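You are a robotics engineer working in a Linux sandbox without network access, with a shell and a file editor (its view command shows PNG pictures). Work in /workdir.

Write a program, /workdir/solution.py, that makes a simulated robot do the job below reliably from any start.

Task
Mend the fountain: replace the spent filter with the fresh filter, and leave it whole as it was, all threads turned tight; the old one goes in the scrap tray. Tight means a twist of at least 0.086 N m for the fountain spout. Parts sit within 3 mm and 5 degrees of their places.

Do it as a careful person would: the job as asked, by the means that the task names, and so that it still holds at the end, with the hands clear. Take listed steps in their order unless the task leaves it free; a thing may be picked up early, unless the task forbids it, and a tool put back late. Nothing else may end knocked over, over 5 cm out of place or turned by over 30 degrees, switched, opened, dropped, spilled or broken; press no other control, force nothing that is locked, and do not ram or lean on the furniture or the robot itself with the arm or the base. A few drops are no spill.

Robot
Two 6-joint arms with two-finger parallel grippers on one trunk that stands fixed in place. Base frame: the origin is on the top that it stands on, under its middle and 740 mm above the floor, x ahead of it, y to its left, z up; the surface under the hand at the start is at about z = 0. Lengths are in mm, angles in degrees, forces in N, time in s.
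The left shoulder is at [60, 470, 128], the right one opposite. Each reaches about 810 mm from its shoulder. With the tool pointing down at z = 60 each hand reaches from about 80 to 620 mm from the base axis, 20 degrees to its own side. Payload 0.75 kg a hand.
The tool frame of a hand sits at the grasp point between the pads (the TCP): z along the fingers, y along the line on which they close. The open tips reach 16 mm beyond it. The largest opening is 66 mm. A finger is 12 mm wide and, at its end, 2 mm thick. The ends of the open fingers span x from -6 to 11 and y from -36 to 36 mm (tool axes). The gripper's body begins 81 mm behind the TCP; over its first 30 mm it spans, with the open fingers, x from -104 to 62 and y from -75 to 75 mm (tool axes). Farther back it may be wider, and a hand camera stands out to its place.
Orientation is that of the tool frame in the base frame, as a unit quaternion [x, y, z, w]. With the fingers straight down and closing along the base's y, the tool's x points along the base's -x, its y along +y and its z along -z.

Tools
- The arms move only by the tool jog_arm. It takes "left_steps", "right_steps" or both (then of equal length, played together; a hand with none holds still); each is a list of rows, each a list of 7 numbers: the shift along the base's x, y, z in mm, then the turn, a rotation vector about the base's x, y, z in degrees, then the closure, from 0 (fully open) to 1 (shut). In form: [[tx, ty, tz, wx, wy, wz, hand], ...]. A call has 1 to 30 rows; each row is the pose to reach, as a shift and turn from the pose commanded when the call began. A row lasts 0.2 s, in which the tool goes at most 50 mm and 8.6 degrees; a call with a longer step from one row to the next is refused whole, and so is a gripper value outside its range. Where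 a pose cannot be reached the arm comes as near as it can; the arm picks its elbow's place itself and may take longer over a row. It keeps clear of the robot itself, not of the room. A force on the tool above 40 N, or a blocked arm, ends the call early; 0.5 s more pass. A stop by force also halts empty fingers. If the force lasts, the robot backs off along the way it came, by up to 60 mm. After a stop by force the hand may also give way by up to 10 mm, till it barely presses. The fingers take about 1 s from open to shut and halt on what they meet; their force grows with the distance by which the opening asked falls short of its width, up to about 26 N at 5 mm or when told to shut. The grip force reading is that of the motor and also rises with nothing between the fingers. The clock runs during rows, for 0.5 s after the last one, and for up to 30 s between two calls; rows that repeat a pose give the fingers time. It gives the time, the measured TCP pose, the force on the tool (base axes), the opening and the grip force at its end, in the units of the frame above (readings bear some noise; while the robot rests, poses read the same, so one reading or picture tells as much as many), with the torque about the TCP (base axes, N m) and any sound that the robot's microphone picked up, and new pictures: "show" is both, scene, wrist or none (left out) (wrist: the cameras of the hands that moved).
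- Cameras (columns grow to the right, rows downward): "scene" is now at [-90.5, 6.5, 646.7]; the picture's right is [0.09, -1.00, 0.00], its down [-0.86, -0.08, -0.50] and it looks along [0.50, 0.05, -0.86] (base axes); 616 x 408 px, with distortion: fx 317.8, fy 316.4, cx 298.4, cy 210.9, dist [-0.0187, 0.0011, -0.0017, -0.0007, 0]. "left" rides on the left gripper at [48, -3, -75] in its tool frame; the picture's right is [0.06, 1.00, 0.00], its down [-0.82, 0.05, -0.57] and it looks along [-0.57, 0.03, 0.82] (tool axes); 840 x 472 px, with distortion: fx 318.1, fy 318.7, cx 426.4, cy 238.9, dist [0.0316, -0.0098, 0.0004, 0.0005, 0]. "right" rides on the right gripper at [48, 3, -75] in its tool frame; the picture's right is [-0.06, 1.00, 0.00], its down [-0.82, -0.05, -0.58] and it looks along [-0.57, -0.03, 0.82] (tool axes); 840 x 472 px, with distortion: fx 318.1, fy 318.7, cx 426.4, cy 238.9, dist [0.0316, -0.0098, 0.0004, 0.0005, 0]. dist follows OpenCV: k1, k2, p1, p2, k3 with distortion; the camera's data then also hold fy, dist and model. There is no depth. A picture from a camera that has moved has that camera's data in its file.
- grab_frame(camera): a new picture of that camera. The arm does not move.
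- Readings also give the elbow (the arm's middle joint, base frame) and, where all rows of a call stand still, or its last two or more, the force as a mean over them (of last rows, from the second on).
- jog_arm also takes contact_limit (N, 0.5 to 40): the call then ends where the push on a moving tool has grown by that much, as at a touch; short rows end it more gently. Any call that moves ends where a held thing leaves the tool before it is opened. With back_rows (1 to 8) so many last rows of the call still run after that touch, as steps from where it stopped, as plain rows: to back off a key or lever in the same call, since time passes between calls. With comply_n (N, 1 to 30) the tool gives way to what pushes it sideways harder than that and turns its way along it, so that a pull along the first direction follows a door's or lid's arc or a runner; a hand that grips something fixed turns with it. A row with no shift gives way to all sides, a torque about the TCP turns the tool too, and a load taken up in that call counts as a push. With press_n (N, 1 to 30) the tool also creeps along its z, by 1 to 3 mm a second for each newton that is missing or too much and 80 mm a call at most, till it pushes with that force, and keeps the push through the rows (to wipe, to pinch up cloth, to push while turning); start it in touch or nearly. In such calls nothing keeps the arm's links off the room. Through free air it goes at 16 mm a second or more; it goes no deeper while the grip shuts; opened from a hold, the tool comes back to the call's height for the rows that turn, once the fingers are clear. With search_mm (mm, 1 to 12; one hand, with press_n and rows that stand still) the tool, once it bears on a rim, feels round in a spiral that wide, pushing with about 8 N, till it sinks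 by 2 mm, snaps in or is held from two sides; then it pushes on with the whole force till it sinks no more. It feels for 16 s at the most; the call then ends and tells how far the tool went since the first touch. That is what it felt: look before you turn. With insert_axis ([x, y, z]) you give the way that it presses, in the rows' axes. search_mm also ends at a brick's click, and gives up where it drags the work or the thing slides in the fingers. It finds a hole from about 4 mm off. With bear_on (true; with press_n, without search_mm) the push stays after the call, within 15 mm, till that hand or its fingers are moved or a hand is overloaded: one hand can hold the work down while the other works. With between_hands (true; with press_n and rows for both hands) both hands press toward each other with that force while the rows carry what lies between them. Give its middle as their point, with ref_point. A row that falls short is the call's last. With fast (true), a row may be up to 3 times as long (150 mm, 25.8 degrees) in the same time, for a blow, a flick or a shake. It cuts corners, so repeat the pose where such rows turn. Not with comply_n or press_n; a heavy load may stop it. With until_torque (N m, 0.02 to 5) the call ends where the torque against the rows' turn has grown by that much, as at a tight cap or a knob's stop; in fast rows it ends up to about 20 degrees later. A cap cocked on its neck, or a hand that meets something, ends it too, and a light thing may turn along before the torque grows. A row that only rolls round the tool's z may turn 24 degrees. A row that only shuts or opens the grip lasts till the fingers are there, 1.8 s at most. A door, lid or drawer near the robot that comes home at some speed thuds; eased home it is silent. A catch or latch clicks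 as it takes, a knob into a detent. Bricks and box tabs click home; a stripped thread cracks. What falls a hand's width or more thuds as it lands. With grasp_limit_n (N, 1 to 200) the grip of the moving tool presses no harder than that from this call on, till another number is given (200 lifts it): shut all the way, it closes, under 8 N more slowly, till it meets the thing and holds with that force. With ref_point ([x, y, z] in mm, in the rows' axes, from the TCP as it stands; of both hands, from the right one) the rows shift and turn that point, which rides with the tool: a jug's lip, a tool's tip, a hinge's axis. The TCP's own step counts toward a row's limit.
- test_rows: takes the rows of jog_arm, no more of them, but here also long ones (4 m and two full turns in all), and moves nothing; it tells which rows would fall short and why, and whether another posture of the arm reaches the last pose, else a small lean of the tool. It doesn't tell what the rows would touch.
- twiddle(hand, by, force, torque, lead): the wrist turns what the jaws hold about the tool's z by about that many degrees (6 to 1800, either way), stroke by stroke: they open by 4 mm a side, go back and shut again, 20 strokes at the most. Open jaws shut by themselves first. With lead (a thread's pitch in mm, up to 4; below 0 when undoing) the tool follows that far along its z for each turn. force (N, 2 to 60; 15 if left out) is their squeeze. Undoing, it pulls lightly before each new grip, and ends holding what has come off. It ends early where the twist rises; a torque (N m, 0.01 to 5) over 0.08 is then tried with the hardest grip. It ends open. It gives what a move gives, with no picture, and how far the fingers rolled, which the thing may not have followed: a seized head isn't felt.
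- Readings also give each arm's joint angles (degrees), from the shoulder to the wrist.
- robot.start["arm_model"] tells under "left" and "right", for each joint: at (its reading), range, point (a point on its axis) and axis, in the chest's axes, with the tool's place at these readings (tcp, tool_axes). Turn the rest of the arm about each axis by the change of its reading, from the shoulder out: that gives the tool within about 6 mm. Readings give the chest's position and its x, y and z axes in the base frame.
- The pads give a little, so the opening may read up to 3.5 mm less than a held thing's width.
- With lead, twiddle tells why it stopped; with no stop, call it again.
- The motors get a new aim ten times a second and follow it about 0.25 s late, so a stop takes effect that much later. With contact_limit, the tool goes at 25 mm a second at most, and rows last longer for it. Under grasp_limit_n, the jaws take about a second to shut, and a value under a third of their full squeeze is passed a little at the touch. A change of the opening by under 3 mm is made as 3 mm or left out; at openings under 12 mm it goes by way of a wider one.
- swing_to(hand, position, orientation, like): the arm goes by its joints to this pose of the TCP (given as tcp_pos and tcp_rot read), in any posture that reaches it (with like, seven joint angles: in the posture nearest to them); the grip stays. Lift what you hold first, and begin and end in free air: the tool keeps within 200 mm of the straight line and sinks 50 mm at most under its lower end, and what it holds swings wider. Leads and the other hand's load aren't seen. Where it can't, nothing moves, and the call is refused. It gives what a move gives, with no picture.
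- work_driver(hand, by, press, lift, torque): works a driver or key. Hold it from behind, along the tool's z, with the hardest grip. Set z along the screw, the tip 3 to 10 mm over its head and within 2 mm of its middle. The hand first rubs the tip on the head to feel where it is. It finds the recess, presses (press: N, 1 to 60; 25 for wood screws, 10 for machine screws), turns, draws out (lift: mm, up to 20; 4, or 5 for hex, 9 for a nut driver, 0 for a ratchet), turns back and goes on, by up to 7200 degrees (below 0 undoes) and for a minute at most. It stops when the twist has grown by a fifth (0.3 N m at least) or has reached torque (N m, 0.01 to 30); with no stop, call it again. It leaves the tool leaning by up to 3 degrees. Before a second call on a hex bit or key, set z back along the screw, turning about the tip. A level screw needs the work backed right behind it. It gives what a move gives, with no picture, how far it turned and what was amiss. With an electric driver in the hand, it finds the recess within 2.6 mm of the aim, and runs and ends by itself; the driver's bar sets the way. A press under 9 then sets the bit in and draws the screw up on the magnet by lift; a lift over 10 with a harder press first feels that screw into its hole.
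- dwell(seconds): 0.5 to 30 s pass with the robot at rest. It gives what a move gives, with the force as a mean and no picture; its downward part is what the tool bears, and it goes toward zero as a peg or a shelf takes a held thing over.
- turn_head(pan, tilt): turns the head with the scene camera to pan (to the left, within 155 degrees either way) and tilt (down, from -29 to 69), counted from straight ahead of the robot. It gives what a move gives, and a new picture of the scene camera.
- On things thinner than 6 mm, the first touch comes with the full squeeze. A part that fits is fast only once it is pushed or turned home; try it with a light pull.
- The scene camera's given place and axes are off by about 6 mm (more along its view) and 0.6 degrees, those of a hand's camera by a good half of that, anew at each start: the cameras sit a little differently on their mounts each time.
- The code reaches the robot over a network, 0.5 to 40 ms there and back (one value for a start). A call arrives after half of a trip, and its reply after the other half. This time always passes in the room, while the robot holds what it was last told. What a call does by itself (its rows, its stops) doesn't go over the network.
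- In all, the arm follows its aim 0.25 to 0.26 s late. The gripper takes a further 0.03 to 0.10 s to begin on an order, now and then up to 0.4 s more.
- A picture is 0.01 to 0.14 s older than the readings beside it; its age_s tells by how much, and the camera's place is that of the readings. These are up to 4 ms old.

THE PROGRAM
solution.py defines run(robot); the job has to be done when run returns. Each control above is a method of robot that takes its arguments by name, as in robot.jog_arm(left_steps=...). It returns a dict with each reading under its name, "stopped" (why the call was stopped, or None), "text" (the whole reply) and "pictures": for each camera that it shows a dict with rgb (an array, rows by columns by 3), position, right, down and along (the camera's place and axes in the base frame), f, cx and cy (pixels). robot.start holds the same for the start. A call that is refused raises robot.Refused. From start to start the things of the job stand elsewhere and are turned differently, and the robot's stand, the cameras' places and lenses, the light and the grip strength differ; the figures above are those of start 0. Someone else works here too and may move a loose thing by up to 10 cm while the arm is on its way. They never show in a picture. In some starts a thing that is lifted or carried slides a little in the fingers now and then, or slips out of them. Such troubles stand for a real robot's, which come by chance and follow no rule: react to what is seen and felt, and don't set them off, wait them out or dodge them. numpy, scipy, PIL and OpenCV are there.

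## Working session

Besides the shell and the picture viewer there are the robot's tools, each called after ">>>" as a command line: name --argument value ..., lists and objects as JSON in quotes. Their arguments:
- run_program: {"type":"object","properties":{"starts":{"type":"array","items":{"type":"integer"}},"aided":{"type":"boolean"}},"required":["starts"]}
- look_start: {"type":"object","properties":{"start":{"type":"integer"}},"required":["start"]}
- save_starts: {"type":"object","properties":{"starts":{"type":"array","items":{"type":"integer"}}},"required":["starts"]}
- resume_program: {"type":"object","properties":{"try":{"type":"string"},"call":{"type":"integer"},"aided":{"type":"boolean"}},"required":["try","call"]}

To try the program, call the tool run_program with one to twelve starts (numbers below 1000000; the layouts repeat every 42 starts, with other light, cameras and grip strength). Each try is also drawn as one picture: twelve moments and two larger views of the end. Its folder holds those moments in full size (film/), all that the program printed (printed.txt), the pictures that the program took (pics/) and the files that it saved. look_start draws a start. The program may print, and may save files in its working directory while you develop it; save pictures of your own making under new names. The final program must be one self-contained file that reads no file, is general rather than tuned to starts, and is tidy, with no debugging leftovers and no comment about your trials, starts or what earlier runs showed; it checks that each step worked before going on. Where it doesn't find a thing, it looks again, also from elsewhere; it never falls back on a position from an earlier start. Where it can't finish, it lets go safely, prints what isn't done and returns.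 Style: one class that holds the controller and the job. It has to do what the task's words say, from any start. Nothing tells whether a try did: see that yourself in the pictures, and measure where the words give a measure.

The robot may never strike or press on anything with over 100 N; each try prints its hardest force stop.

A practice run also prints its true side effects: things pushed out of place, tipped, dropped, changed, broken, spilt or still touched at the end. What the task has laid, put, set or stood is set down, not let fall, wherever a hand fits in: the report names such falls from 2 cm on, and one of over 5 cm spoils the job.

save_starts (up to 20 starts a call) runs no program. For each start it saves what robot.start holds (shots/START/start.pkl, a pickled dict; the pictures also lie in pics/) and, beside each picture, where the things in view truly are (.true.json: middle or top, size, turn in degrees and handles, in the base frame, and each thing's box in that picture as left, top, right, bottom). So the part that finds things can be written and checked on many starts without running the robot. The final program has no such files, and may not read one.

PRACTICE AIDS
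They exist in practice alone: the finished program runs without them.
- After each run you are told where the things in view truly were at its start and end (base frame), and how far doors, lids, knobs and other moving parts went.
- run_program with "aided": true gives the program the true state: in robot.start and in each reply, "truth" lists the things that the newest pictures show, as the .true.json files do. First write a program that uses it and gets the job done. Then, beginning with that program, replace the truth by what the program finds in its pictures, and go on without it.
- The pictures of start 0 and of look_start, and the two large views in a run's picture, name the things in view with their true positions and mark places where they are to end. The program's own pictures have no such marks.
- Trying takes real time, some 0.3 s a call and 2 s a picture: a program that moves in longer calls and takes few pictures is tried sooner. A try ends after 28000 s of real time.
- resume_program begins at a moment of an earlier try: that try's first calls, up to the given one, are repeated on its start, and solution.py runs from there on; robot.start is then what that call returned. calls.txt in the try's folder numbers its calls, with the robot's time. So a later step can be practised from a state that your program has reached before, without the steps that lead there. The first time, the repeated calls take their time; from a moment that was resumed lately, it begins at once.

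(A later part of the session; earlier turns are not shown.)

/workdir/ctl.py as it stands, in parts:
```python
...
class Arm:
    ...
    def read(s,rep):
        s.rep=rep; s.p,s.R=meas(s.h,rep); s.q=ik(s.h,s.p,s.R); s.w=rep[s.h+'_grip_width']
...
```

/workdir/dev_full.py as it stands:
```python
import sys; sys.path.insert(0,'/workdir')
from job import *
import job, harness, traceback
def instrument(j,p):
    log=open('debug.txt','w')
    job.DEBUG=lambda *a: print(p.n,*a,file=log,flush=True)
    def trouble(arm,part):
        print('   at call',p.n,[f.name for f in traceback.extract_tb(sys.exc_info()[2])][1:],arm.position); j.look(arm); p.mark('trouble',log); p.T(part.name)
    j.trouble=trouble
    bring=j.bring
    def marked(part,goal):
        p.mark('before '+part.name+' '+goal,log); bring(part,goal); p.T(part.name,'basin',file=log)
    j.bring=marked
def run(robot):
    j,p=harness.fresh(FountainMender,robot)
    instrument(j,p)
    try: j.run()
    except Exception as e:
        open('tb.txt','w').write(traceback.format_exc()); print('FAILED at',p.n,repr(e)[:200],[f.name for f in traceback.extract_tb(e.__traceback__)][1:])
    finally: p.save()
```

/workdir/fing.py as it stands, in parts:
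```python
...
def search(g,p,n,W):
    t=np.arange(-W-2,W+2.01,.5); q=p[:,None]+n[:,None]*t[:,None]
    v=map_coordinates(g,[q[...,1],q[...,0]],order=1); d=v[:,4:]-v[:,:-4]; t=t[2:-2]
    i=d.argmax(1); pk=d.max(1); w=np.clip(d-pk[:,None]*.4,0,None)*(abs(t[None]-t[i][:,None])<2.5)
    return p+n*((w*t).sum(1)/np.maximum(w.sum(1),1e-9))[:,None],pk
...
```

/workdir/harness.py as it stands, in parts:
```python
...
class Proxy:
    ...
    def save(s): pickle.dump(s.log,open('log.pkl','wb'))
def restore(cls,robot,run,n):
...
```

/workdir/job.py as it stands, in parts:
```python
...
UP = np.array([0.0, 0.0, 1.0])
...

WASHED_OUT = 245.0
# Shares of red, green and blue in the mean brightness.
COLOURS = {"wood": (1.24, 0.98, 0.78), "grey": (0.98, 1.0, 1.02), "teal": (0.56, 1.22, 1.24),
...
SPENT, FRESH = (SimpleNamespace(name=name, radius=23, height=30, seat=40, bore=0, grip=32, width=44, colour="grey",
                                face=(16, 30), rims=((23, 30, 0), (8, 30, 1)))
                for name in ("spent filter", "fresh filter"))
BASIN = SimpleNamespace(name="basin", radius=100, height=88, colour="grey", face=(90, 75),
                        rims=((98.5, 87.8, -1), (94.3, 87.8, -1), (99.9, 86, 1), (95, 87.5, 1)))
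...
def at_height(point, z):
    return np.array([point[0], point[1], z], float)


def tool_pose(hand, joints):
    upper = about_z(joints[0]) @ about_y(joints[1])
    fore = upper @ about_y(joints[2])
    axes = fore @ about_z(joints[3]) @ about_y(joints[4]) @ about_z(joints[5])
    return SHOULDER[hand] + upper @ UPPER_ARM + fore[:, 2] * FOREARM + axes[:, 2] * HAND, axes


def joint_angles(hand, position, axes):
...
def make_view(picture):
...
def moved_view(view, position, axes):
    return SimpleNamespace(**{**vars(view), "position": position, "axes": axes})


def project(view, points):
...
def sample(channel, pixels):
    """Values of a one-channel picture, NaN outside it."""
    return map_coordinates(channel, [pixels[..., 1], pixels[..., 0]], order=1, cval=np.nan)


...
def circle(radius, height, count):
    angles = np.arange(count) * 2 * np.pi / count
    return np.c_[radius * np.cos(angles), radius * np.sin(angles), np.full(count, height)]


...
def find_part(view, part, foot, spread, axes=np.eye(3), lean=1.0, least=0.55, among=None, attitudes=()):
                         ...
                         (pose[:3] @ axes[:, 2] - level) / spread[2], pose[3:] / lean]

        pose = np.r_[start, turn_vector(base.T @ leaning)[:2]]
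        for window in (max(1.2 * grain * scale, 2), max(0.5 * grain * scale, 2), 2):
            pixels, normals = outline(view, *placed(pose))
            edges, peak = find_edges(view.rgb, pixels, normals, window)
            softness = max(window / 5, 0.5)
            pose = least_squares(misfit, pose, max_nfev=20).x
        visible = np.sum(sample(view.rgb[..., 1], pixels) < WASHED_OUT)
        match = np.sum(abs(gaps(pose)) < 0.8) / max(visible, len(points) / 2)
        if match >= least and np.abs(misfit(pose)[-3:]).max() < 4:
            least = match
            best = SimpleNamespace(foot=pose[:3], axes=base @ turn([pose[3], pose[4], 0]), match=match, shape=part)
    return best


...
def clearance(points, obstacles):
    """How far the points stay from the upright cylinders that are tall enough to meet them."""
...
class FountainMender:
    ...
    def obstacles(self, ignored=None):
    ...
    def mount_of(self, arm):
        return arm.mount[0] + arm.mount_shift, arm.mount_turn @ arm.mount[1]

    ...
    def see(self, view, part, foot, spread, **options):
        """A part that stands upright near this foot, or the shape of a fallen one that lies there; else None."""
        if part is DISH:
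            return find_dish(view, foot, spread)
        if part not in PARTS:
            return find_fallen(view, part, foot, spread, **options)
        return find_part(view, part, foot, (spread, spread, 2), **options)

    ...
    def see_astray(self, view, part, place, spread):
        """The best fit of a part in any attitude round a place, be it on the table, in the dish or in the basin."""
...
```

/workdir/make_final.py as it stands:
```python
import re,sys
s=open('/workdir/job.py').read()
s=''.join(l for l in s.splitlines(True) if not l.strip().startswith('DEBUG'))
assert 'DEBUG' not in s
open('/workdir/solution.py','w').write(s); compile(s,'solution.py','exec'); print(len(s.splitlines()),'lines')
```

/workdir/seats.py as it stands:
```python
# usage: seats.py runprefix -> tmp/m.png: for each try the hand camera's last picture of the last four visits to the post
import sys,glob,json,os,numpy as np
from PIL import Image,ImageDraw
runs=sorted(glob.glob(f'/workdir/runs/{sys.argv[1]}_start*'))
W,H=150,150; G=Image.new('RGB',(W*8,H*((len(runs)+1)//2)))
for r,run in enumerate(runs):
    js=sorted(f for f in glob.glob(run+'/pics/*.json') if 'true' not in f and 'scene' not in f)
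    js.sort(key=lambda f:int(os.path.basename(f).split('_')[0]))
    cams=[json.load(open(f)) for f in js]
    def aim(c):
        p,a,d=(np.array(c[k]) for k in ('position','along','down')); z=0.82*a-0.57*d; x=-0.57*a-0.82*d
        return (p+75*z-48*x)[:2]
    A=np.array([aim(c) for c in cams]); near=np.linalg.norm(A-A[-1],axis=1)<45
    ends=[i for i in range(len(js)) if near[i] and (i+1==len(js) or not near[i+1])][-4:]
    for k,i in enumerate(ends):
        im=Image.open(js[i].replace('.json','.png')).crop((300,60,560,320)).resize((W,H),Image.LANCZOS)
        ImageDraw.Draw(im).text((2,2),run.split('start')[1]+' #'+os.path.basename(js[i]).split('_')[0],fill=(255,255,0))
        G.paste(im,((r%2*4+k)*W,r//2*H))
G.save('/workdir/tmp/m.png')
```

View /workdir/tmp/m.png

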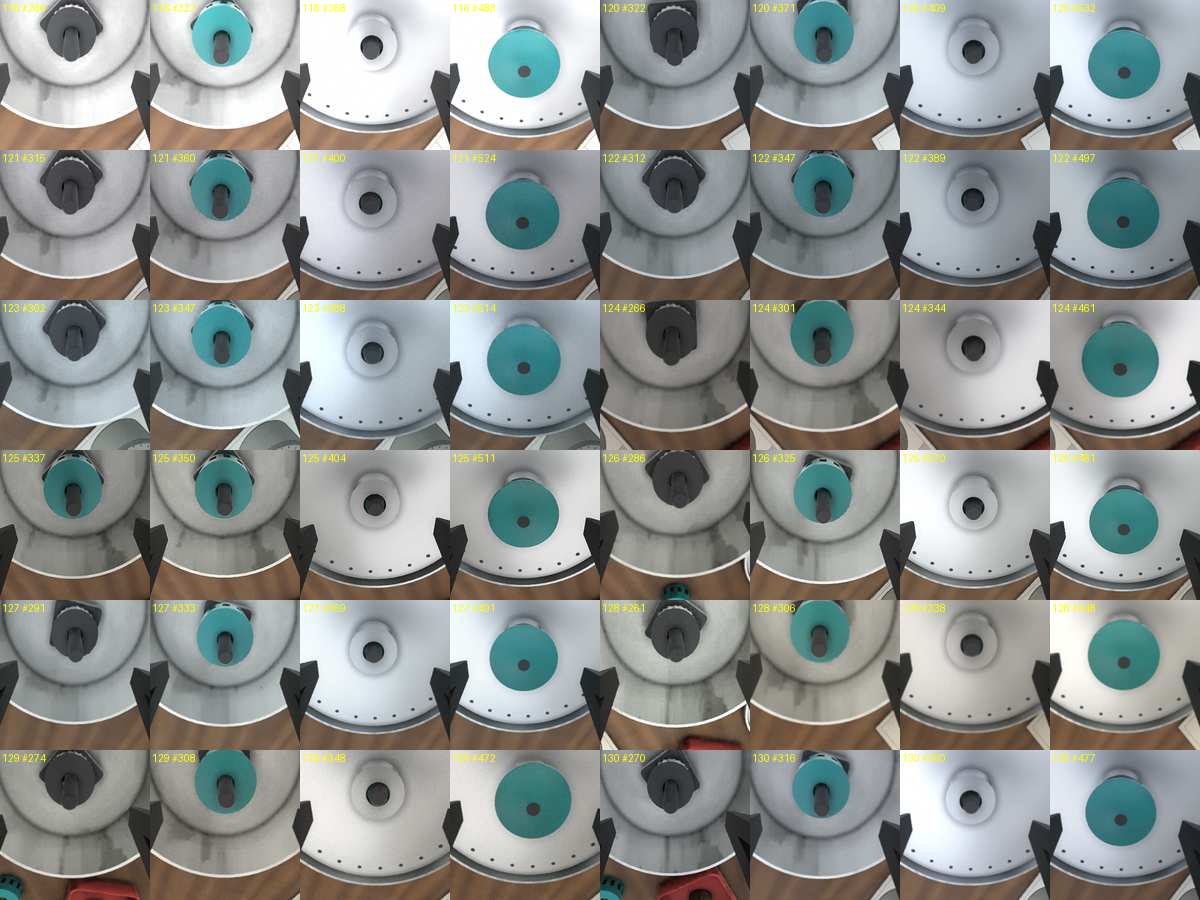

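>>> run_program --starts '[131,132,133,134,135,136,137,138,139,140,141,142]'

```text
start 131: the program ran to its end; ended at 633 s after 435 calls; force stops 0; side effects: none; picture: runs/047_start131/film.png
truly, at the start (base frame, mm): fountain basin middle [307.0, -57.0, 61.0], turned -87.0 degrees; fresh filter middle [341.0, -234.0, 15.0], turned 82.0 degrees; drinking dish middle [307.0, -57.0, 97.0], turned -87.0 degrees; fountain spout middle [307.0, -57.0, 128.0], turned -87.0 degrees; scrap top [288.0, 412.0, 4.0], turned -55.0 degrees; leaflet middle [580.0, 152.0, 133.0], turned -84.0 degrees; scrap tray middle [288.0, 412.0, 18.0], turned -55.0 degrees
truly, at the end (base frame, mm): fountain basin middle [306.0, -58.0, 61.0], turned -88.0 degrees; drinking dish middle [306.0, -59.0, 97.0], turned -87.0 degrees; fountain spout middle [306.0, -58.0, 128.0], turned 22.0 degrees; spent filter middle [290.0, 412.0, 19.0], turned -11.0 degrees; scrap top [288.0, 412.0, 4.0], turned -55.0 degrees; scrap tray middle [288.0, 412.0, 18.0], turned -55.0 degrees; leaflet middle [580.0, 152.0, 133.0], turned -84.0 degrees
The spout is tightened with 0.22 N m.
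The fountain is whole again with the fresh filter; the spent one is in the tray.

start 132: the program ran to its end; ended at 636 s after 438 calls; force stops 0; side effects: none; picture: runs/047_start132/film.png
truly, at the start (base frame, mm): fountain basin middle [257.0, 3.0, 61.0], turned -35.0 degrees; fresh filter middle [349.0, -249.0, 15.0], turned 150.0 degrees; drinking dish middle [257.0, 3.0, 97.0], turned -35.0 degrees; fountain spout middle [257.0, 3.0, 128.0], turned -35.0 degrees; scrap top [333.0, 262.0, 4.0], turned -128.0 degrees; scrap tray middle [333.0, 262.0, 18.0], turned -128.0 degrees; leaflet middle [559.0, -75.0, 133.0], turned -88.0 degrees
truly, at the end (base frame, mm): fountain basin middle [254.0, 1.0, 61.0], turned -33.0 degrees; fresh filter middle [254.0, 2.0, 55.0], turned -179.0 degrees; drinking dish middle [254.0, 2.0, 97.0], turned -33.0 degrees; fountain spout middle [254.0, 1.0, 128.0], turned 89.0 degrees; spent filter middle [334.0, 261.0, 19.0], turned -7.0 degrees; scrap top [333.0, 262.0, 4.0], turned -128.0 degrees; scrap tray middle [333.0, 262.0, 18.0], turned -128.0 degrees
Starting again with the spout: it is no longer where it was.
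The spout is tightened with 0.22 N m.
The fountain is whole again with the fresh filter; the spent one is in the tray.

start 133: the program ran to its end; ended at 641 s after 436 calls; force stops 0; side effects: none; picture: runs/047_start133/film.png
truly, at the start (base frame, mm): fountain basin middle [209.0, -44.0, 61.0], turned -61.0 degrees; fresh filter middle [259.0, -228.0, 15.0], turned -52.0 degrees; drinking dish middle [209.0, -44.0, 97.0], turned -61.0 degrees; fountain spout middle [209.0, -44.0, 128.0], turned -61.0 degrees; scrap top [249.0, 292.0, 4.0], turned -82.0 degrees; leaflet middle [508.0, -52.0, 133.0], turned -95.0 degrees; scrap tray middle [249.0, 292.0, 18.0], turned -82.0 degrees
truly, at the end (base frame, mm): fountain basin middle [207.0, -45.0, 61.0], turned -59.0 degrees; filter cage middle [206.0, -44.0, 58.0], turned -59.0 degrees; drinking dish middle [207.0, -44.0, 97.0], turned -60.0 degrees; fountain spout middle [207.0, -45.0, 128.0], turned 50.0 degrees; spent filter middle [250.0, 293.0, 19.0], turned 20.0 degrees; scrap top [249.0, 292.0, 4.0], turned -82.0 degrees; scrap tray middle [249.0, 292.0, 18.0], turned -82.0 degrees
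Starting again with the fresh filter: it is no longer where it was.
The spout is tightened with 0.22 N m.
The fountain is whole again with the fresh filter; the spent one is in the tray.

start 134: the program ran to its end; ended at 671 s after 464 calls; force stops 0; side effects: none; picture: runs/047_start134/film.png
truly, at the start (base frame, mm): fountain basin middle [218.0, -19.0, 61.0], turned -44.0 degrees; fresh filter middle [204.0, -282.0, 15.0], turned 168.0 degrees; drinking dish middle [218.0, -19.0, 97.0], turned -44.0 degrees; fountain spout middle [218.0, -19.0, 128.0], turned -44.0 degrees; scrap top [297.0, 250.0, 4.0], turned -61.0 degrees; leaflet middle [520.0, -18.0, 133.0], turned -89.0 degrees; scrap tray middle [297.0, 250.0, 18.0], turned -61.0 degrees
truly, at the end (base frame, mm): fountain basin middle [215.0, -20.0, 61.0], turned -42.0 degrees; filter cage middle [216.0, -19.0, 58.0], turned -42.0 degrees; drinking dish middle [216.0, -19.0, 97.0], turned -42.0 degrees; fountain spout middle [215.0, -20.0, 128.0], turned 69.0 degrees; spent filter middle [295.0, 249.0, 19.0], turned 53.0 degrees; scrap top [297.0, 250.0, 4.0], turned -61.0 degrees; scrap tray middle [297.0, 250.0, 18.0], turned -61.0 degrees
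Starting again with the fresh filter: it is no longer where it was.
The spout is tightened with 0.26 N m.
The fountain is whole again with the fresh filter; the spent one is in the tray.

start 135: the program ran to its end; ended at 799 s after 544 calls; force stops 0; side effects: none; picture: runs/047_start135/film.png
truly, at the start (base frame, mm): fountain basin middle [265.0, 23.0, 61.0], turned -44.0 degrees; fresh filter middle [313.0, -262.0, 15.0], turned 160.0 degrees; drinking dish middle [265.0, 23.0, 97.0], turned -44.0 degrees; fountain spout middle [265.0, 23.0, 128.0], turned -44.0 degrees; scrap top [354.0, 273.0, 4.0], turned -110.0 degrees; scrap tray middle [354.0, 273.0, 18.0], turned -110.0 degrees; leaflet middle [556.0, 6.0, 133.0], turned -89.0 degrees
truly, at the end (base frame, mm): fountain basin middle [265.0, 23.0, 61.0], turned -43.0 degrees; drinking dish middle [265.0, 24.0, 97.0], turned -44.0 degrees; fountain spout middle [265.0, 23.0, 128.0], turned 66.0 degrees; spent filter middle [356.0, 275.0, 19.0], turned 0.0 degrees; scrap top [354.0, 273.0, 4.0], turned -110.0 degrees; scrap tray middle [354.0, 273.0, 18.0], turned -110.0 degrees
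Starting again with the fresh filter: the fresh filter is not in the fingers.
Starting again with the fresh filter: the right hand cannot get at the fresh filter.
The spout is tightened with 0.26 N m.
The fountain is whole again with the fresh filter; the spent one is in the tray.

start 136: the program ran to its end; ended at 714 s after 507 calls; force stops 0; side effects: none; picture: runs/047_start136/film.png
truly, at the start (base frame, mm): fountain basin middle [301.0, 5.0, 61.0], turned -135.0 degrees; fresh filter middle [321.0, -225.0, 15.0], turned -123.0 degrees; drinking dish middle [301.0, 5.0, 97.0], turned -135.0 degrees; fountain spout middle [301.0, 5.0, 128.0], turned -135.0 degrees; scrap top [201.0, 269.0, 4.0], turned -101.0 degrees; scrap tray middle [201.0, 269.0, 18.0], turned -101.0 degrees; leaflet middle [594.0, 5.0, 133.0], turned -88.0 degrees
truly, at the end (base frame, mm): fountain basin middle [296.0, 4.0, 61.0], turned -132.0 degrees; fresh filter middle [296.0, 4.0, 55.0], turned -99.0 degrees; filter cage middle [297.0, 4.0, 58.0], turned -131.0 degrees; drinking dish middle [297.0, 4.0, 97.0], turned -131.0 degrees; fountain spout middle [296.0, 4.0, 128.0], turned -41.0 degrees; spent filter middle [201.0, 269.0, 19.0], turned -89.0 degrees; scrap top [201.0, 269.0, 4.0], turned -101.0 degrees; scrap tray middle [201.0, 269.0, 18.0], turned -101.0 degrees
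Starting again with the dish: the dish is not in the fingers.
The spout is tightened with 0.22 N m.
The fountain is whole again with the fresh filter; the spent one is in the tray.

start 137: the program ran to its end; ended at 716 s after 501 calls; force stops 0; side effects: none; picture: runs/047_start137/film.png
truly, at the start (base frame, mm): fountain basin middle [278.0, 149.0, 61.0], turned -90.0 degrees; fresh filter middle [191.0, -130.0, 15.0], turned 86.0 degrees; drinking dish middle [278.0, 149.0, 97.0], turned -90.0 degrees; fountain spout middle [278.0, 149.0, 128.0], turned -90.0 degrees; scrap top [287.0, 395.0, 4.0], turned -78.0 degrees; scrap tray middle [287.0, 395.0, 18.0], turned -78.0 degrees
truly, at the end (base frame, mm): fountain basin middle [279.0, 150.0, 61.0], turned -89.0 degrees; drinking dish middle [278.0, 151.0, 97.0], turned -89.0 degrees; fountain spout middle [279.0, 150.0, 128.0], turned 21.0 degrees; spent filter middle [287.0, 394.0, 19.0], turned -23.0 degrees; scrap top [287.0, 395.0, 4.0], turned -78.0 degrees; scrap tray middle [287.0, 395.0, 18.0], turned -78.0 degrees
Starting again with the spout: the spout sticks on the post.
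The spout is tightened with 0.24 N m.
The fountain is whole again with the fresh filter; the spent one is in the tray.

start 138: the program ran to its end; ended at 676 s after 467 calls; force stops 0; side effects: none; picture: runs/047_start138/film.png
truly, at the start (base frame, mm): fountain basin middle [300.0, 18.0, 61.0], turned -57.0 degrees; fresh filter middle [310.0, -247.0, 15.0], turned -18.0 degrees; drinking dish middle [300.0, 18.0, 97.0], turned -57.0 degrees; fountain spout middle [300.0, 18.0, 128.0], turned -57.0 degrees; scrap top [334.0, 325.0, 4.0], turned -69.0 degrees; leaflet middle [560.0, -25.0, 133.0], turned -91.0 degrees; scrap tray middle [334.0, 325.0, 18.0], turned -69.0 degrees
truly, at the end (base frame, mm): fountain basin middle [300.0, 20.0, 61.0], turned -56.0 degrees; drinking dish middle [300.0, 19.0, 97.0], turned -56.0 degrees; fountain spout middle [300.0, 20.0, 128.0], turned 54.0 degrees; spent filter middle [336.0, 324.0, 19.0], turned 25.0 degrees; scrap top [334.0, 325.0, 4.0], turned -69.0 degrees; scrap tray middle [334.0, 325.0, 18.0], turned -69.0 degrees
Starting again with the cage: it is no longer where it was.
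The spout is tightened with 0.22 N m.
The fountain is whole again with the fresh filter; the spent one is in the tray.

start 139: the program ran to its end; ended at 630 s after 433 calls; force stops 0; side effects: none; picture: runs/047_start139/film.png
truly, at the start (base frame, mm): fountain basin middle [317.0, 21.0, 61.0], turned -49.0 degrees; fresh filter middle [82.0, -78.0, 15.0], turned -156.0 degrees; drinking dish middle [317.0, 21.0, 97.0], turned -49.0 degrees; fountain spout middle [317.0, 21.0, 128.0], turned -49.0 degrees; scrap top [329.0, 315.0, 4.0], turned -102.0 degrees; leaflet middle [584.0, -10.0, 133.0], turned -87.0 degrees; scrap tray middle [329.0, 315.0, 18.0], turned -102.0 degrees
truly, at the end (base frame, mm): fountain basin middle [317.0, 21.0, 61.0], turned -49.0 degrees; drinking dish middle [317.0, 21.0, 97.0], turned -49.0 degrees; fountain spout middle [317.0, 21.0, 128.0], turned 62.0 degrees; spent filter middle [330.0, 312.0, 19.0], turned 2.0 degrees; scrap top [329.0, 315.0, 4.0], turned -102.0 degrees; scrap tray middle [329.0, 315.0, 18.0], turned -102.0 degrees
The spout is tightened with 0.24 N m.
The fountain is whole again with the fresh filter; the spent one is in the tray.

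start 140: the program ran to its end; ended at 723 s after 511 calls; force stops 0; side effects: none; picture: runs/047_start140/film.png
truly, at the start (base frame, mm): fountain basin middle [334.0, 14.0, 61.0], turned -89.0 degrees; fresh filter middle [208.0, -299.0, 15.0], turned 111.0 degrees; drinking dish middle [334.0, 14.0, 97.0], turned -89.0 degrees; fountain spout middle [334.0, 14.0, 128.0], turned -89.0 degrees; scrap top [217.0, 267.0, 4.0], turned -102.0 degrees; scrap tray middle [217.0, 267.0, 18.0], turned -102.0 degrees; leaflet middle [560.0, 42.0, 133.0], turned -88.0 degrees
truly, at the end (base frame, mm): fountain basin middle [334.0, 15.0, 61.0], turned -89.0 degrees; drinking dish middle [335.0, 15.0, 97.0], turned -88.0 degrees; fountain spout middle [334.0, 15.0, 128.0], turned 7.0 degrees; spent filter middle [219.0, 267.0, 19.0], turned -41.0 degrees; scrap top [217.0, 267.0, 4.0], turned -102.0 degrees; scrap tray middle [217.0, 267.0, 18.0], turned -102.0 degrees
The spout is tightened with 0.22 N m.
The fountain is whole again with the fresh filter; the spent one is in the tray.

start 141: the program ran to its end; ended at 642 s after 451 calls; force stops 0; side effects: none; picture: runs/047_start141/film.png
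truly, at the start (base frame, mm): fountain basin middle [270.0, 94.0, 61.0], turned -130.0 degrees; fresh filter middle [376.0, -104.0, 15.0], turned 31.0 degrees; drinking dish middle [270.0, 94.0, 97.0], turned -130.0 degrees; fountain spout middle [270.0, 94.0, 128.0], turned -130.0 degrees; scrap top [267.0, 382.0, 4.0], turned -80.0 degrees; scrap tray middle [267.0, 382.0, 18.0], turned -80.0 degrees; leaflet middle [590.0, 104.0, 133.0], turned -83.0 degrees
truly, at the end (base frame, mm): fountain basin middle [267.0, 95.0, 61.0], turned -133.0 degrees; drinking dish middle [268.0, 95.0, 97.0], turned -133.0 degrees; fountain spout middle [267.0, 95.0, 128.0], turned -23.0 degrees; spent filter middle [269.0, 382.0, 19.0], turned -62.0 degrees; scrap top [267.0, 382.0, 4.0], turned -80.0 degrees; scrap tray middle [267.0, 382.0, 18.0], turned -80.0 degrees
The spout is tightened with 0.25 N m.
The fountain is whole again with the fresh filter; the spent one is in the tray.

start 142: the program ran to its end; ended at 651 s after 457 calls; force stops 0; side effects: none; picture: runs/047_start142/film.png
truly, at the start (base frame, mm): fountain basin middle [266.0, -57.0, 61.0], turned -123.0 degrees; fresh filter middle [81.0, -246.0, 15.0], turned 55.0 degrees; drinking dish middle [266.0, -57.0, 97.0], turned -123.0 degrees; fountain spout middle [266.0, -57.0, 128.0], turned -123.0 degrees; scrap top [229.0, 262.0, 4.0], turned -105.0 degrees; leaflet middle [544.0, -49.0, 133.0], turned -96.0 degrees; scrap tray middle [229.0, 262.0, 18.0], turned -105.0 degrees
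truly, at the end (base frame, mm): fountain basin middle [266.0, -57.0, 61.0], turned -123.0 degrees; fresh filter middle [267.0, -57.0, 55.0], turned 36.0 degrees; filter cage middle [267.0, -56.0, 58.0], turned -126.0 degrees; drinking dish middle [266.0, -57.0, 97.0], turned -119.0 degrees; fountain spout middle [266.0, -57.0, 128.0], turned -12.0 degrees; spent filter middle [231.0, 261.0, 19.0], turned -112.0 degrees; scrap top [229.0, 262.0, 4.0], turned -105.0 degrees; scrap tray middle [229.0, 262.0, 18.0], turned -105.0 degrees
The spout is tightened with 0.18 N m.
The fountain is whole again with the fresh filter; the spent one is in the tray.
```

```bash
cd /workdir; python seats.py 047; cp tmp/m.png tmp/seats47.png; python - <<'E'
import glob,os,json,numpy as np
from PIL import Image,ImageDraw
run='runs/047_start135'
fs=sorted(glob.glob(run+'/pics/*.png'),key=lambda f:int(os.path.basename(f).split('_')[0]))
print(' '.join(os.path.basename(f)[:-4].replace('_right','R').replace('_left','L').replace('_scene','S') for f in fs if 240<int(os.path.basename(f).split('_')[0])<420))
sel=[f for f in fs if 255<int(os.path.basename(f).split('_')[0])<400][:30]
G=Image.new('RGB',(6*210,5*118))
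for k,f in enumerate(sel):
    im=Image.open(f).resize((210,118),Image.LANCZOS); ImageDraw.Draw(im).text((2,2),os.path.basename(f)[:-4],fill=(255,255,0)); G.paste(im,(k%6*210,k//6*118))
G.save('tmp/m.png')
E
```

```text
242L 246R 250R 253R 264L 268R 270R 272R 277L 281R 283R 285R 287R 290R 292S 294R 299R 306R 311R 327R 329R 331R 335R 339R 344R 349R 351R 360R 364L 370L 372L 378L 389L 391L 395L 407L 409L 417L 419L
```

View /workdir/tmp/m.png

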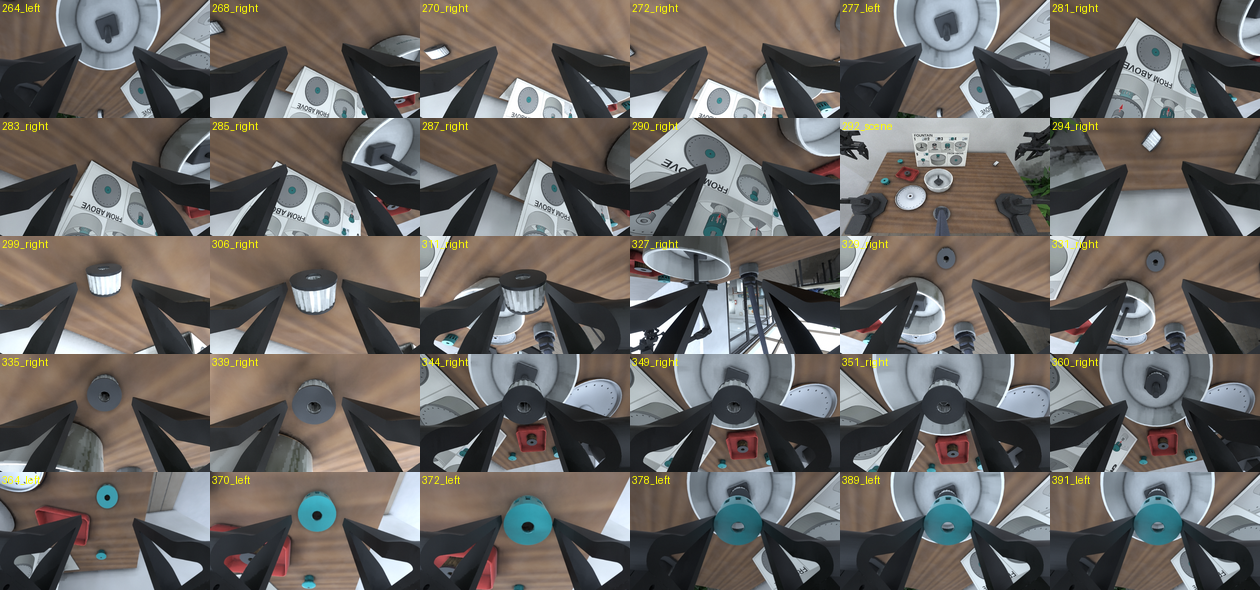

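View /workdir/tmp/seats47.png

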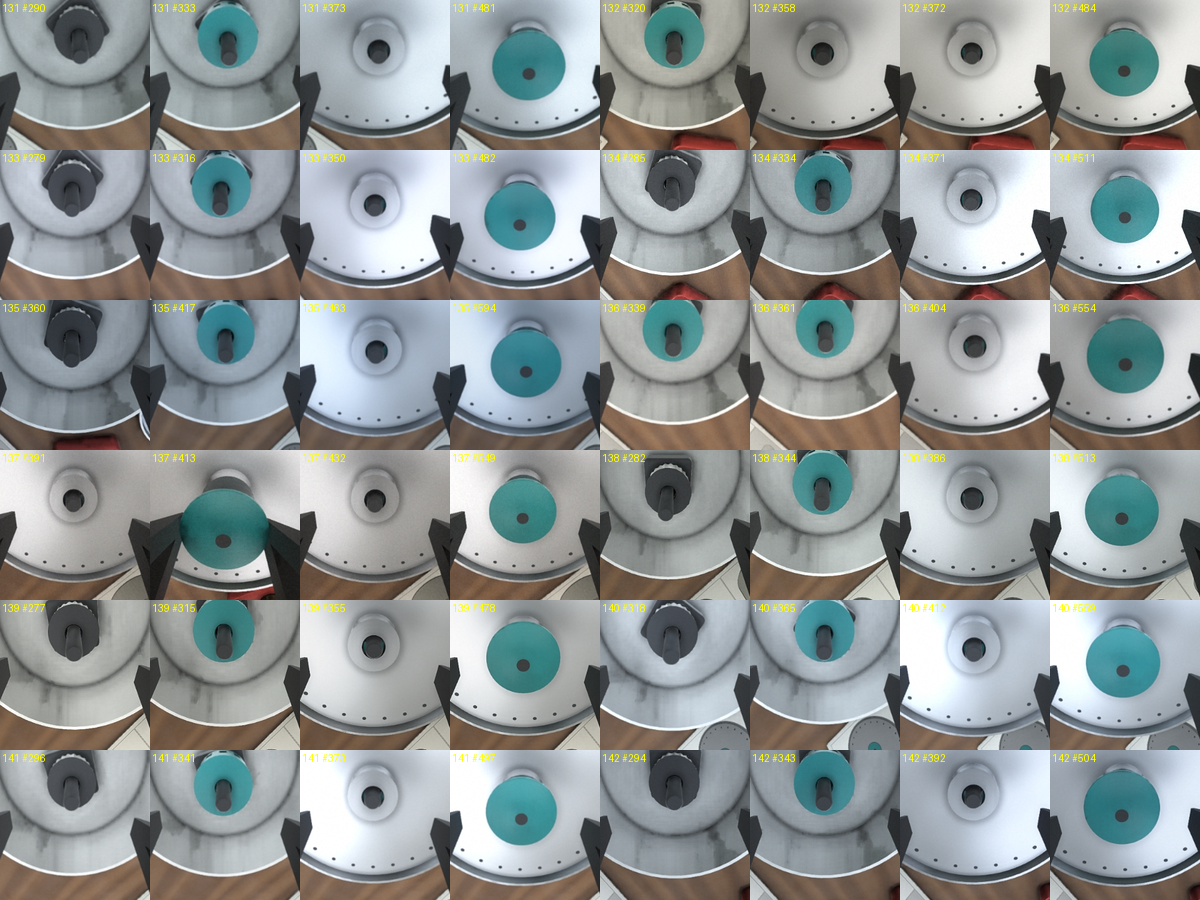

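```bash
cd /workdir && cp dev_full.py solution.py
```

```text
(no output)
```

>>> run_program --starts '[135,137]' --aided true

```text
start 135: the program ran to its end; ended at 651 s after 458 calls; force stops 0; side effects: none; picture: runs/048_start135/film.png
truly, at the start (base frame, mm): fountain basin middle [265.0, 23.0, 61.0], turned -44.0 degrees; fresh filter middle [313.0, -262.0, 15.0], turned 160.0 degrees; drinking dish middle [265.0, 23.0, 97.0], turned -44.0 degrees; fountain spout middle [265.0, 23.0, 128.0], turned -44.0 degrees; scrap top [354.0, 273.0, 4.0], turned -110.0 degrees; scrap tray middle [354.0, 273.0, 18.0], turned -110.0 degrees; leaflet middle [556.0, 6.0, 133.0], turned -89.0 degrees
truly, at the end (base frame, mm): fountain basin middle [264.0, 25.0, 61.0], turned -40.0 degrees; drinking dish middle [264.0, 25.0, 97.0], turned -43.0 degrees; fountain spout middle [264.0, 25.0, 128.0], turned 70.0 degrees; spent filter middle [353.0, 275.0, 19.0], turned -3.0 degrees; scrap top [354.0, 273.0, 4.0], turned -110.0 degrees; scrap tray middle [354.0, 273.0, 18.0], turned -110.0 degrees
The spout is tightened with 0.24 N m.
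The fountain is whole again with the fresh filter; the spent one is in the tray.

start 137: the program ran to its end; ended at 625 s after 442 calls; force stops 0; side effects: none; picture: runs/048_start137/film.png
truly, at the start (base frame, mm): fountain basin middle [278.0, 149.0, 61.0], turned -90.0 degrees; fresh filter middle [191.0, -130.0, 15.0], turned 86.0 degrees; drinking dish middle [278.0, 149.0, 97.0], turned -90.0 degrees; fountain spout middle [278.0, 149.0, 128.0], turned -90.0 degrees; scrap top [287.0, 395.0, 4.0], turned -78.0 degrees; scrap tray middle [287.0, 395.0, 18.0], turned -78.0 degrees
truly, at the end (base frame, mm): fountain basin middle [273.0, 152.0, 61.0], turned -88.0 degrees; drinking dish middle [273.0, 152.0, 97.0], turned -88.0 degrees; fountain spout middle [273.0, 152.0, 128.0], turned 24.0 degrees; spent filter middle [288.0, 396.0, 19.0], turned -23.0 degrees; scrap top [287.0, 395.0, 4.0], turned -78.0 degrees; scrap tray middle [287.0, 395.0, 18.0], turned -78.0 degrees
The spout is tightened with 0.24 N m.
The fountain is whole again with the fresh filter; the spent one is in the tray.
```

```bash
cd /workdir && python make_final.py >/dev/null; cmp solution.py tmp/solution_046.py; grep checkpoint runs/048_start135/debug.txt | head -6; cat > t_replay.py <<'E'
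import job,harness,json,sys,numpy as np,glob,re
from job import *
from PIL import Image
class R: start={}; Refused=Exception
n=int(re.search(r'checkpoint (\d+) before fresh',open('runs/048_start135/debug.txt').read()).group(1))
j,p=harness.restore(FountainMender,R(),'048_start135',n)
def view(f,hand):
    c=json.load(open(f+'.json')); c['rgb']=np.array(Image.open(f+'.png').convert('RGB')); v=make_view(c); a=j.arms[hand]
    ax=v.axes@a.mount[1].T; pos=v.position-ax@a.mount[0]; pos,ax=tool_pose(hand,joint_angles(hand,pos,ax)+a.offsets)
    v.rgb*=a.balance; m=j.mount_of(a); return moved_view(v,pos+ax@m[0],ax@m[1]),pos
print('leaflet',np.array(j.leaflet)[::6,:2].min(0),np.array(j.leaflet)[::6,:2].max(0))
place=None
for k in (268,270,272,281,283,285,287,290,294):
    v,pos=view(f'runs/047_start135/pics/{k}_right','right')
    if k in (268,281,294): place=at_height(pos,0)
    for nm,s in (('see',j.see(v,FRESH,place,35)),('astray',j.see_astray(v,FRESH,place,130))):
        print(k,pos.round(),nm,s and (s.foot,s.axes[:,2],round(s.match,2),s.shape is FRESH))
E
python t_replay.py
```

```text
== checkpoint 45 before spout table
== checkpoint 119 before dish table
== checkpoint 144 before cage table
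== checkpoint 177 before spent filter tray
== checkpoint 210 before fresh filter post
== checkpoint 255 before cage post
leaflet [ 347. -680.] [719. 676.]
268 [ 318. -262.  175.] see None
268 [ 318. -262.  175.] astray None
270 [ 264. -306.  176.] see None
270 [ 264. -306.  176.] astray None
272 [ 212. -242.  174.] see None
272 [ 212. -242.  174.] astray (array([ 452.13, -195.48,   -1.05]), array([ 0.01, -0.  ,  1.  ]), np.float64(0.75), True)
281 [ 448. -159.  177.] see None
281 [ 448. -159.  177.] astray None
283 [ 397. -203.  173.] see None
283 [ 397. -203.  173.] astray None
285 [ 344. -140.  176.] see None
285 [ 344. -140.  176.] astray None
287 [ 447. -267.  175.] see None
287 [ 447. -267.  175.] astray None
290 [448. -86. 180.] see None
290 [448. -86. 180.] astray None
294 [ 495. -473.  173.] see None
294 [ 495. -473.  173.] astray (array([ 487.44, -482.8 ,    0.12]), array([0.73, 0.68, 0.01]), np.float64(0.87), False)
```

```bash
cd /workdir && cat >> t_replay.py <<'E'
import cv2
v,pos=view('runs/047_start135/pics/272_right','right'); s=j.see_astray(v,FRESH,np.array([318.,-262,0]),130)
im=v.rgb.clip(0,255).astype(np.uint8).copy()
for r,h in ((23,30),(8,30),(23,0)):
    for q in project(v,s.foot+circle(r,h,24)): cv2.circle(im,tuple(int(x) for x in q),1,(255,0,0),-1)
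for o in j.leaflet[::6]:
    q=project(v,np.array([o[0],o[1],0.])); cv2.circle(im,tuple(int(x) for x in q),2,(255,255,0),-1)
Image.fromarray(im).save('tmp/m.png'); print(project(v,s.foot+UP*30), clearance(s.foot*[1,1,0],j.obstacles(FRESH)))
E
python t_replay.py | tail -1
```

```text
294 [ 495. -473.  173.] astray (array([ 487.44, -482.8 ,    0.12]), array([0.73, 0.68, 0.01]), np.float64(0.87), False)Traceback (most recent call last):
  File "/workdir/t_replay.py", line 22, in <module>
    for q in project(v,s.foot+circle(r,h,24)): cv2.circle(im,tuple(int(x) for x in q),1,(255,0,0),-1)
                       ^^^^^^
AttributeError: 'NoneType' object has no attribute 'foot'
```

View /workdir/tmp/m.png

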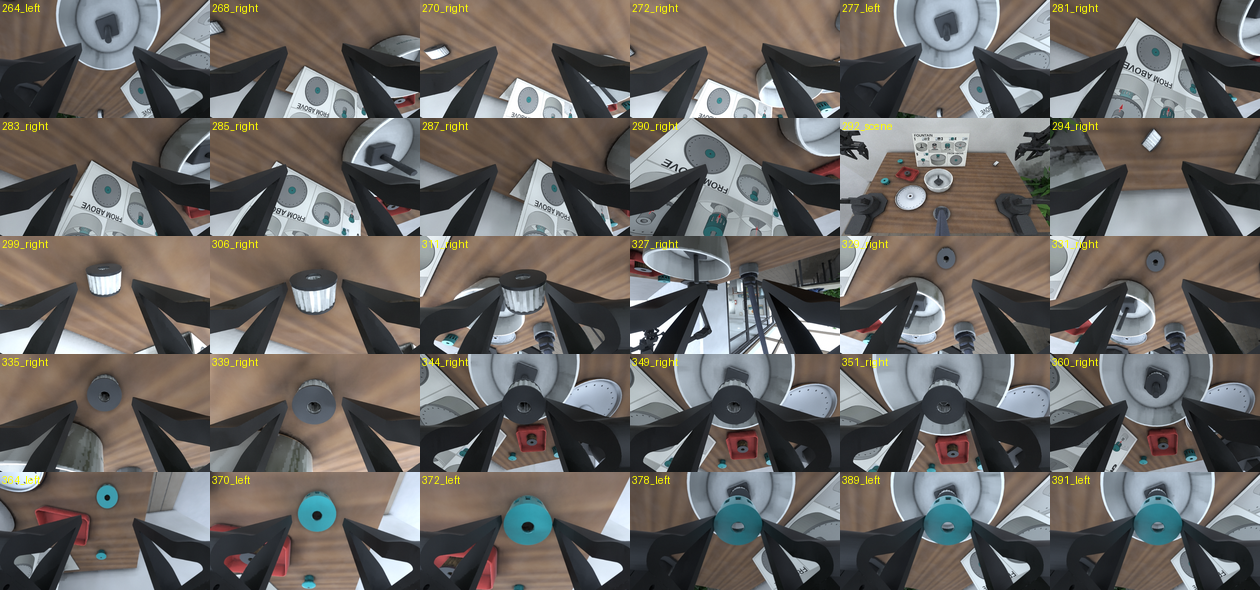

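```bash
cd /workdir && sed -i "s/np.array(\[318.,-262,0\])/at_height(view('runs\/047_start135\/pics\/268_right','right')[1],0)/" t_replay.py && python t_replay.py | tail -1
```

```text
[323.25 332.32] 24.132635006180294
```

View /workdir/tmp/m.png

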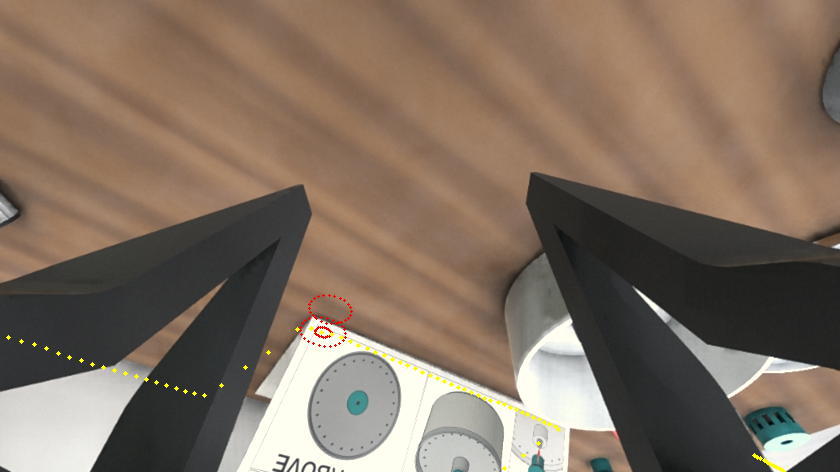

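```bash
cd /workdir && python - <<'E'
s=open('job.py').read()
def rep(a,b):
    global s
    assert s.count(a)==1,(s.count(a),a)
    s=s.replace(a,b)
rep('''        visible = np.sum(sample(view.rgb[..., 1], pixels) < WASHED_OUT)
''','''        visible = np.sum(sample(view.rgb[..., 1], pixels) < (WASHED_OUT if part is BASIN else np.inf))
''')
rep('''WASHED_OUT = 245.0
# Shares''','''# From this brightness on, the edges of the white basin do not show.
WASHED_OUT = 245.0
# Shares''')
open('job.py','w').write(s)
E
python t_replay.py 2>&1 | grep -E "^(272|294)"; awk 'length>120 && !/DEBUG/ {print FILENAME": "FNR": "length}' job.py; python make_final.py && python -c "import solution" && cp job.py tmp/job_049.py && cp solution.py tmp/solution_049.py
```

```text
272 [ 212. -242.  174.] see None
272 [ 212. -242.  174.] astray None
294 [ 495. -473.  173.] see None
294 [ 495. -473.  173.] astray (array([ 487.44, -482.8 ,    0.12]), array([0.73, 0.68, 0.01]), np.float64(0.87), False)
1385 lines
```

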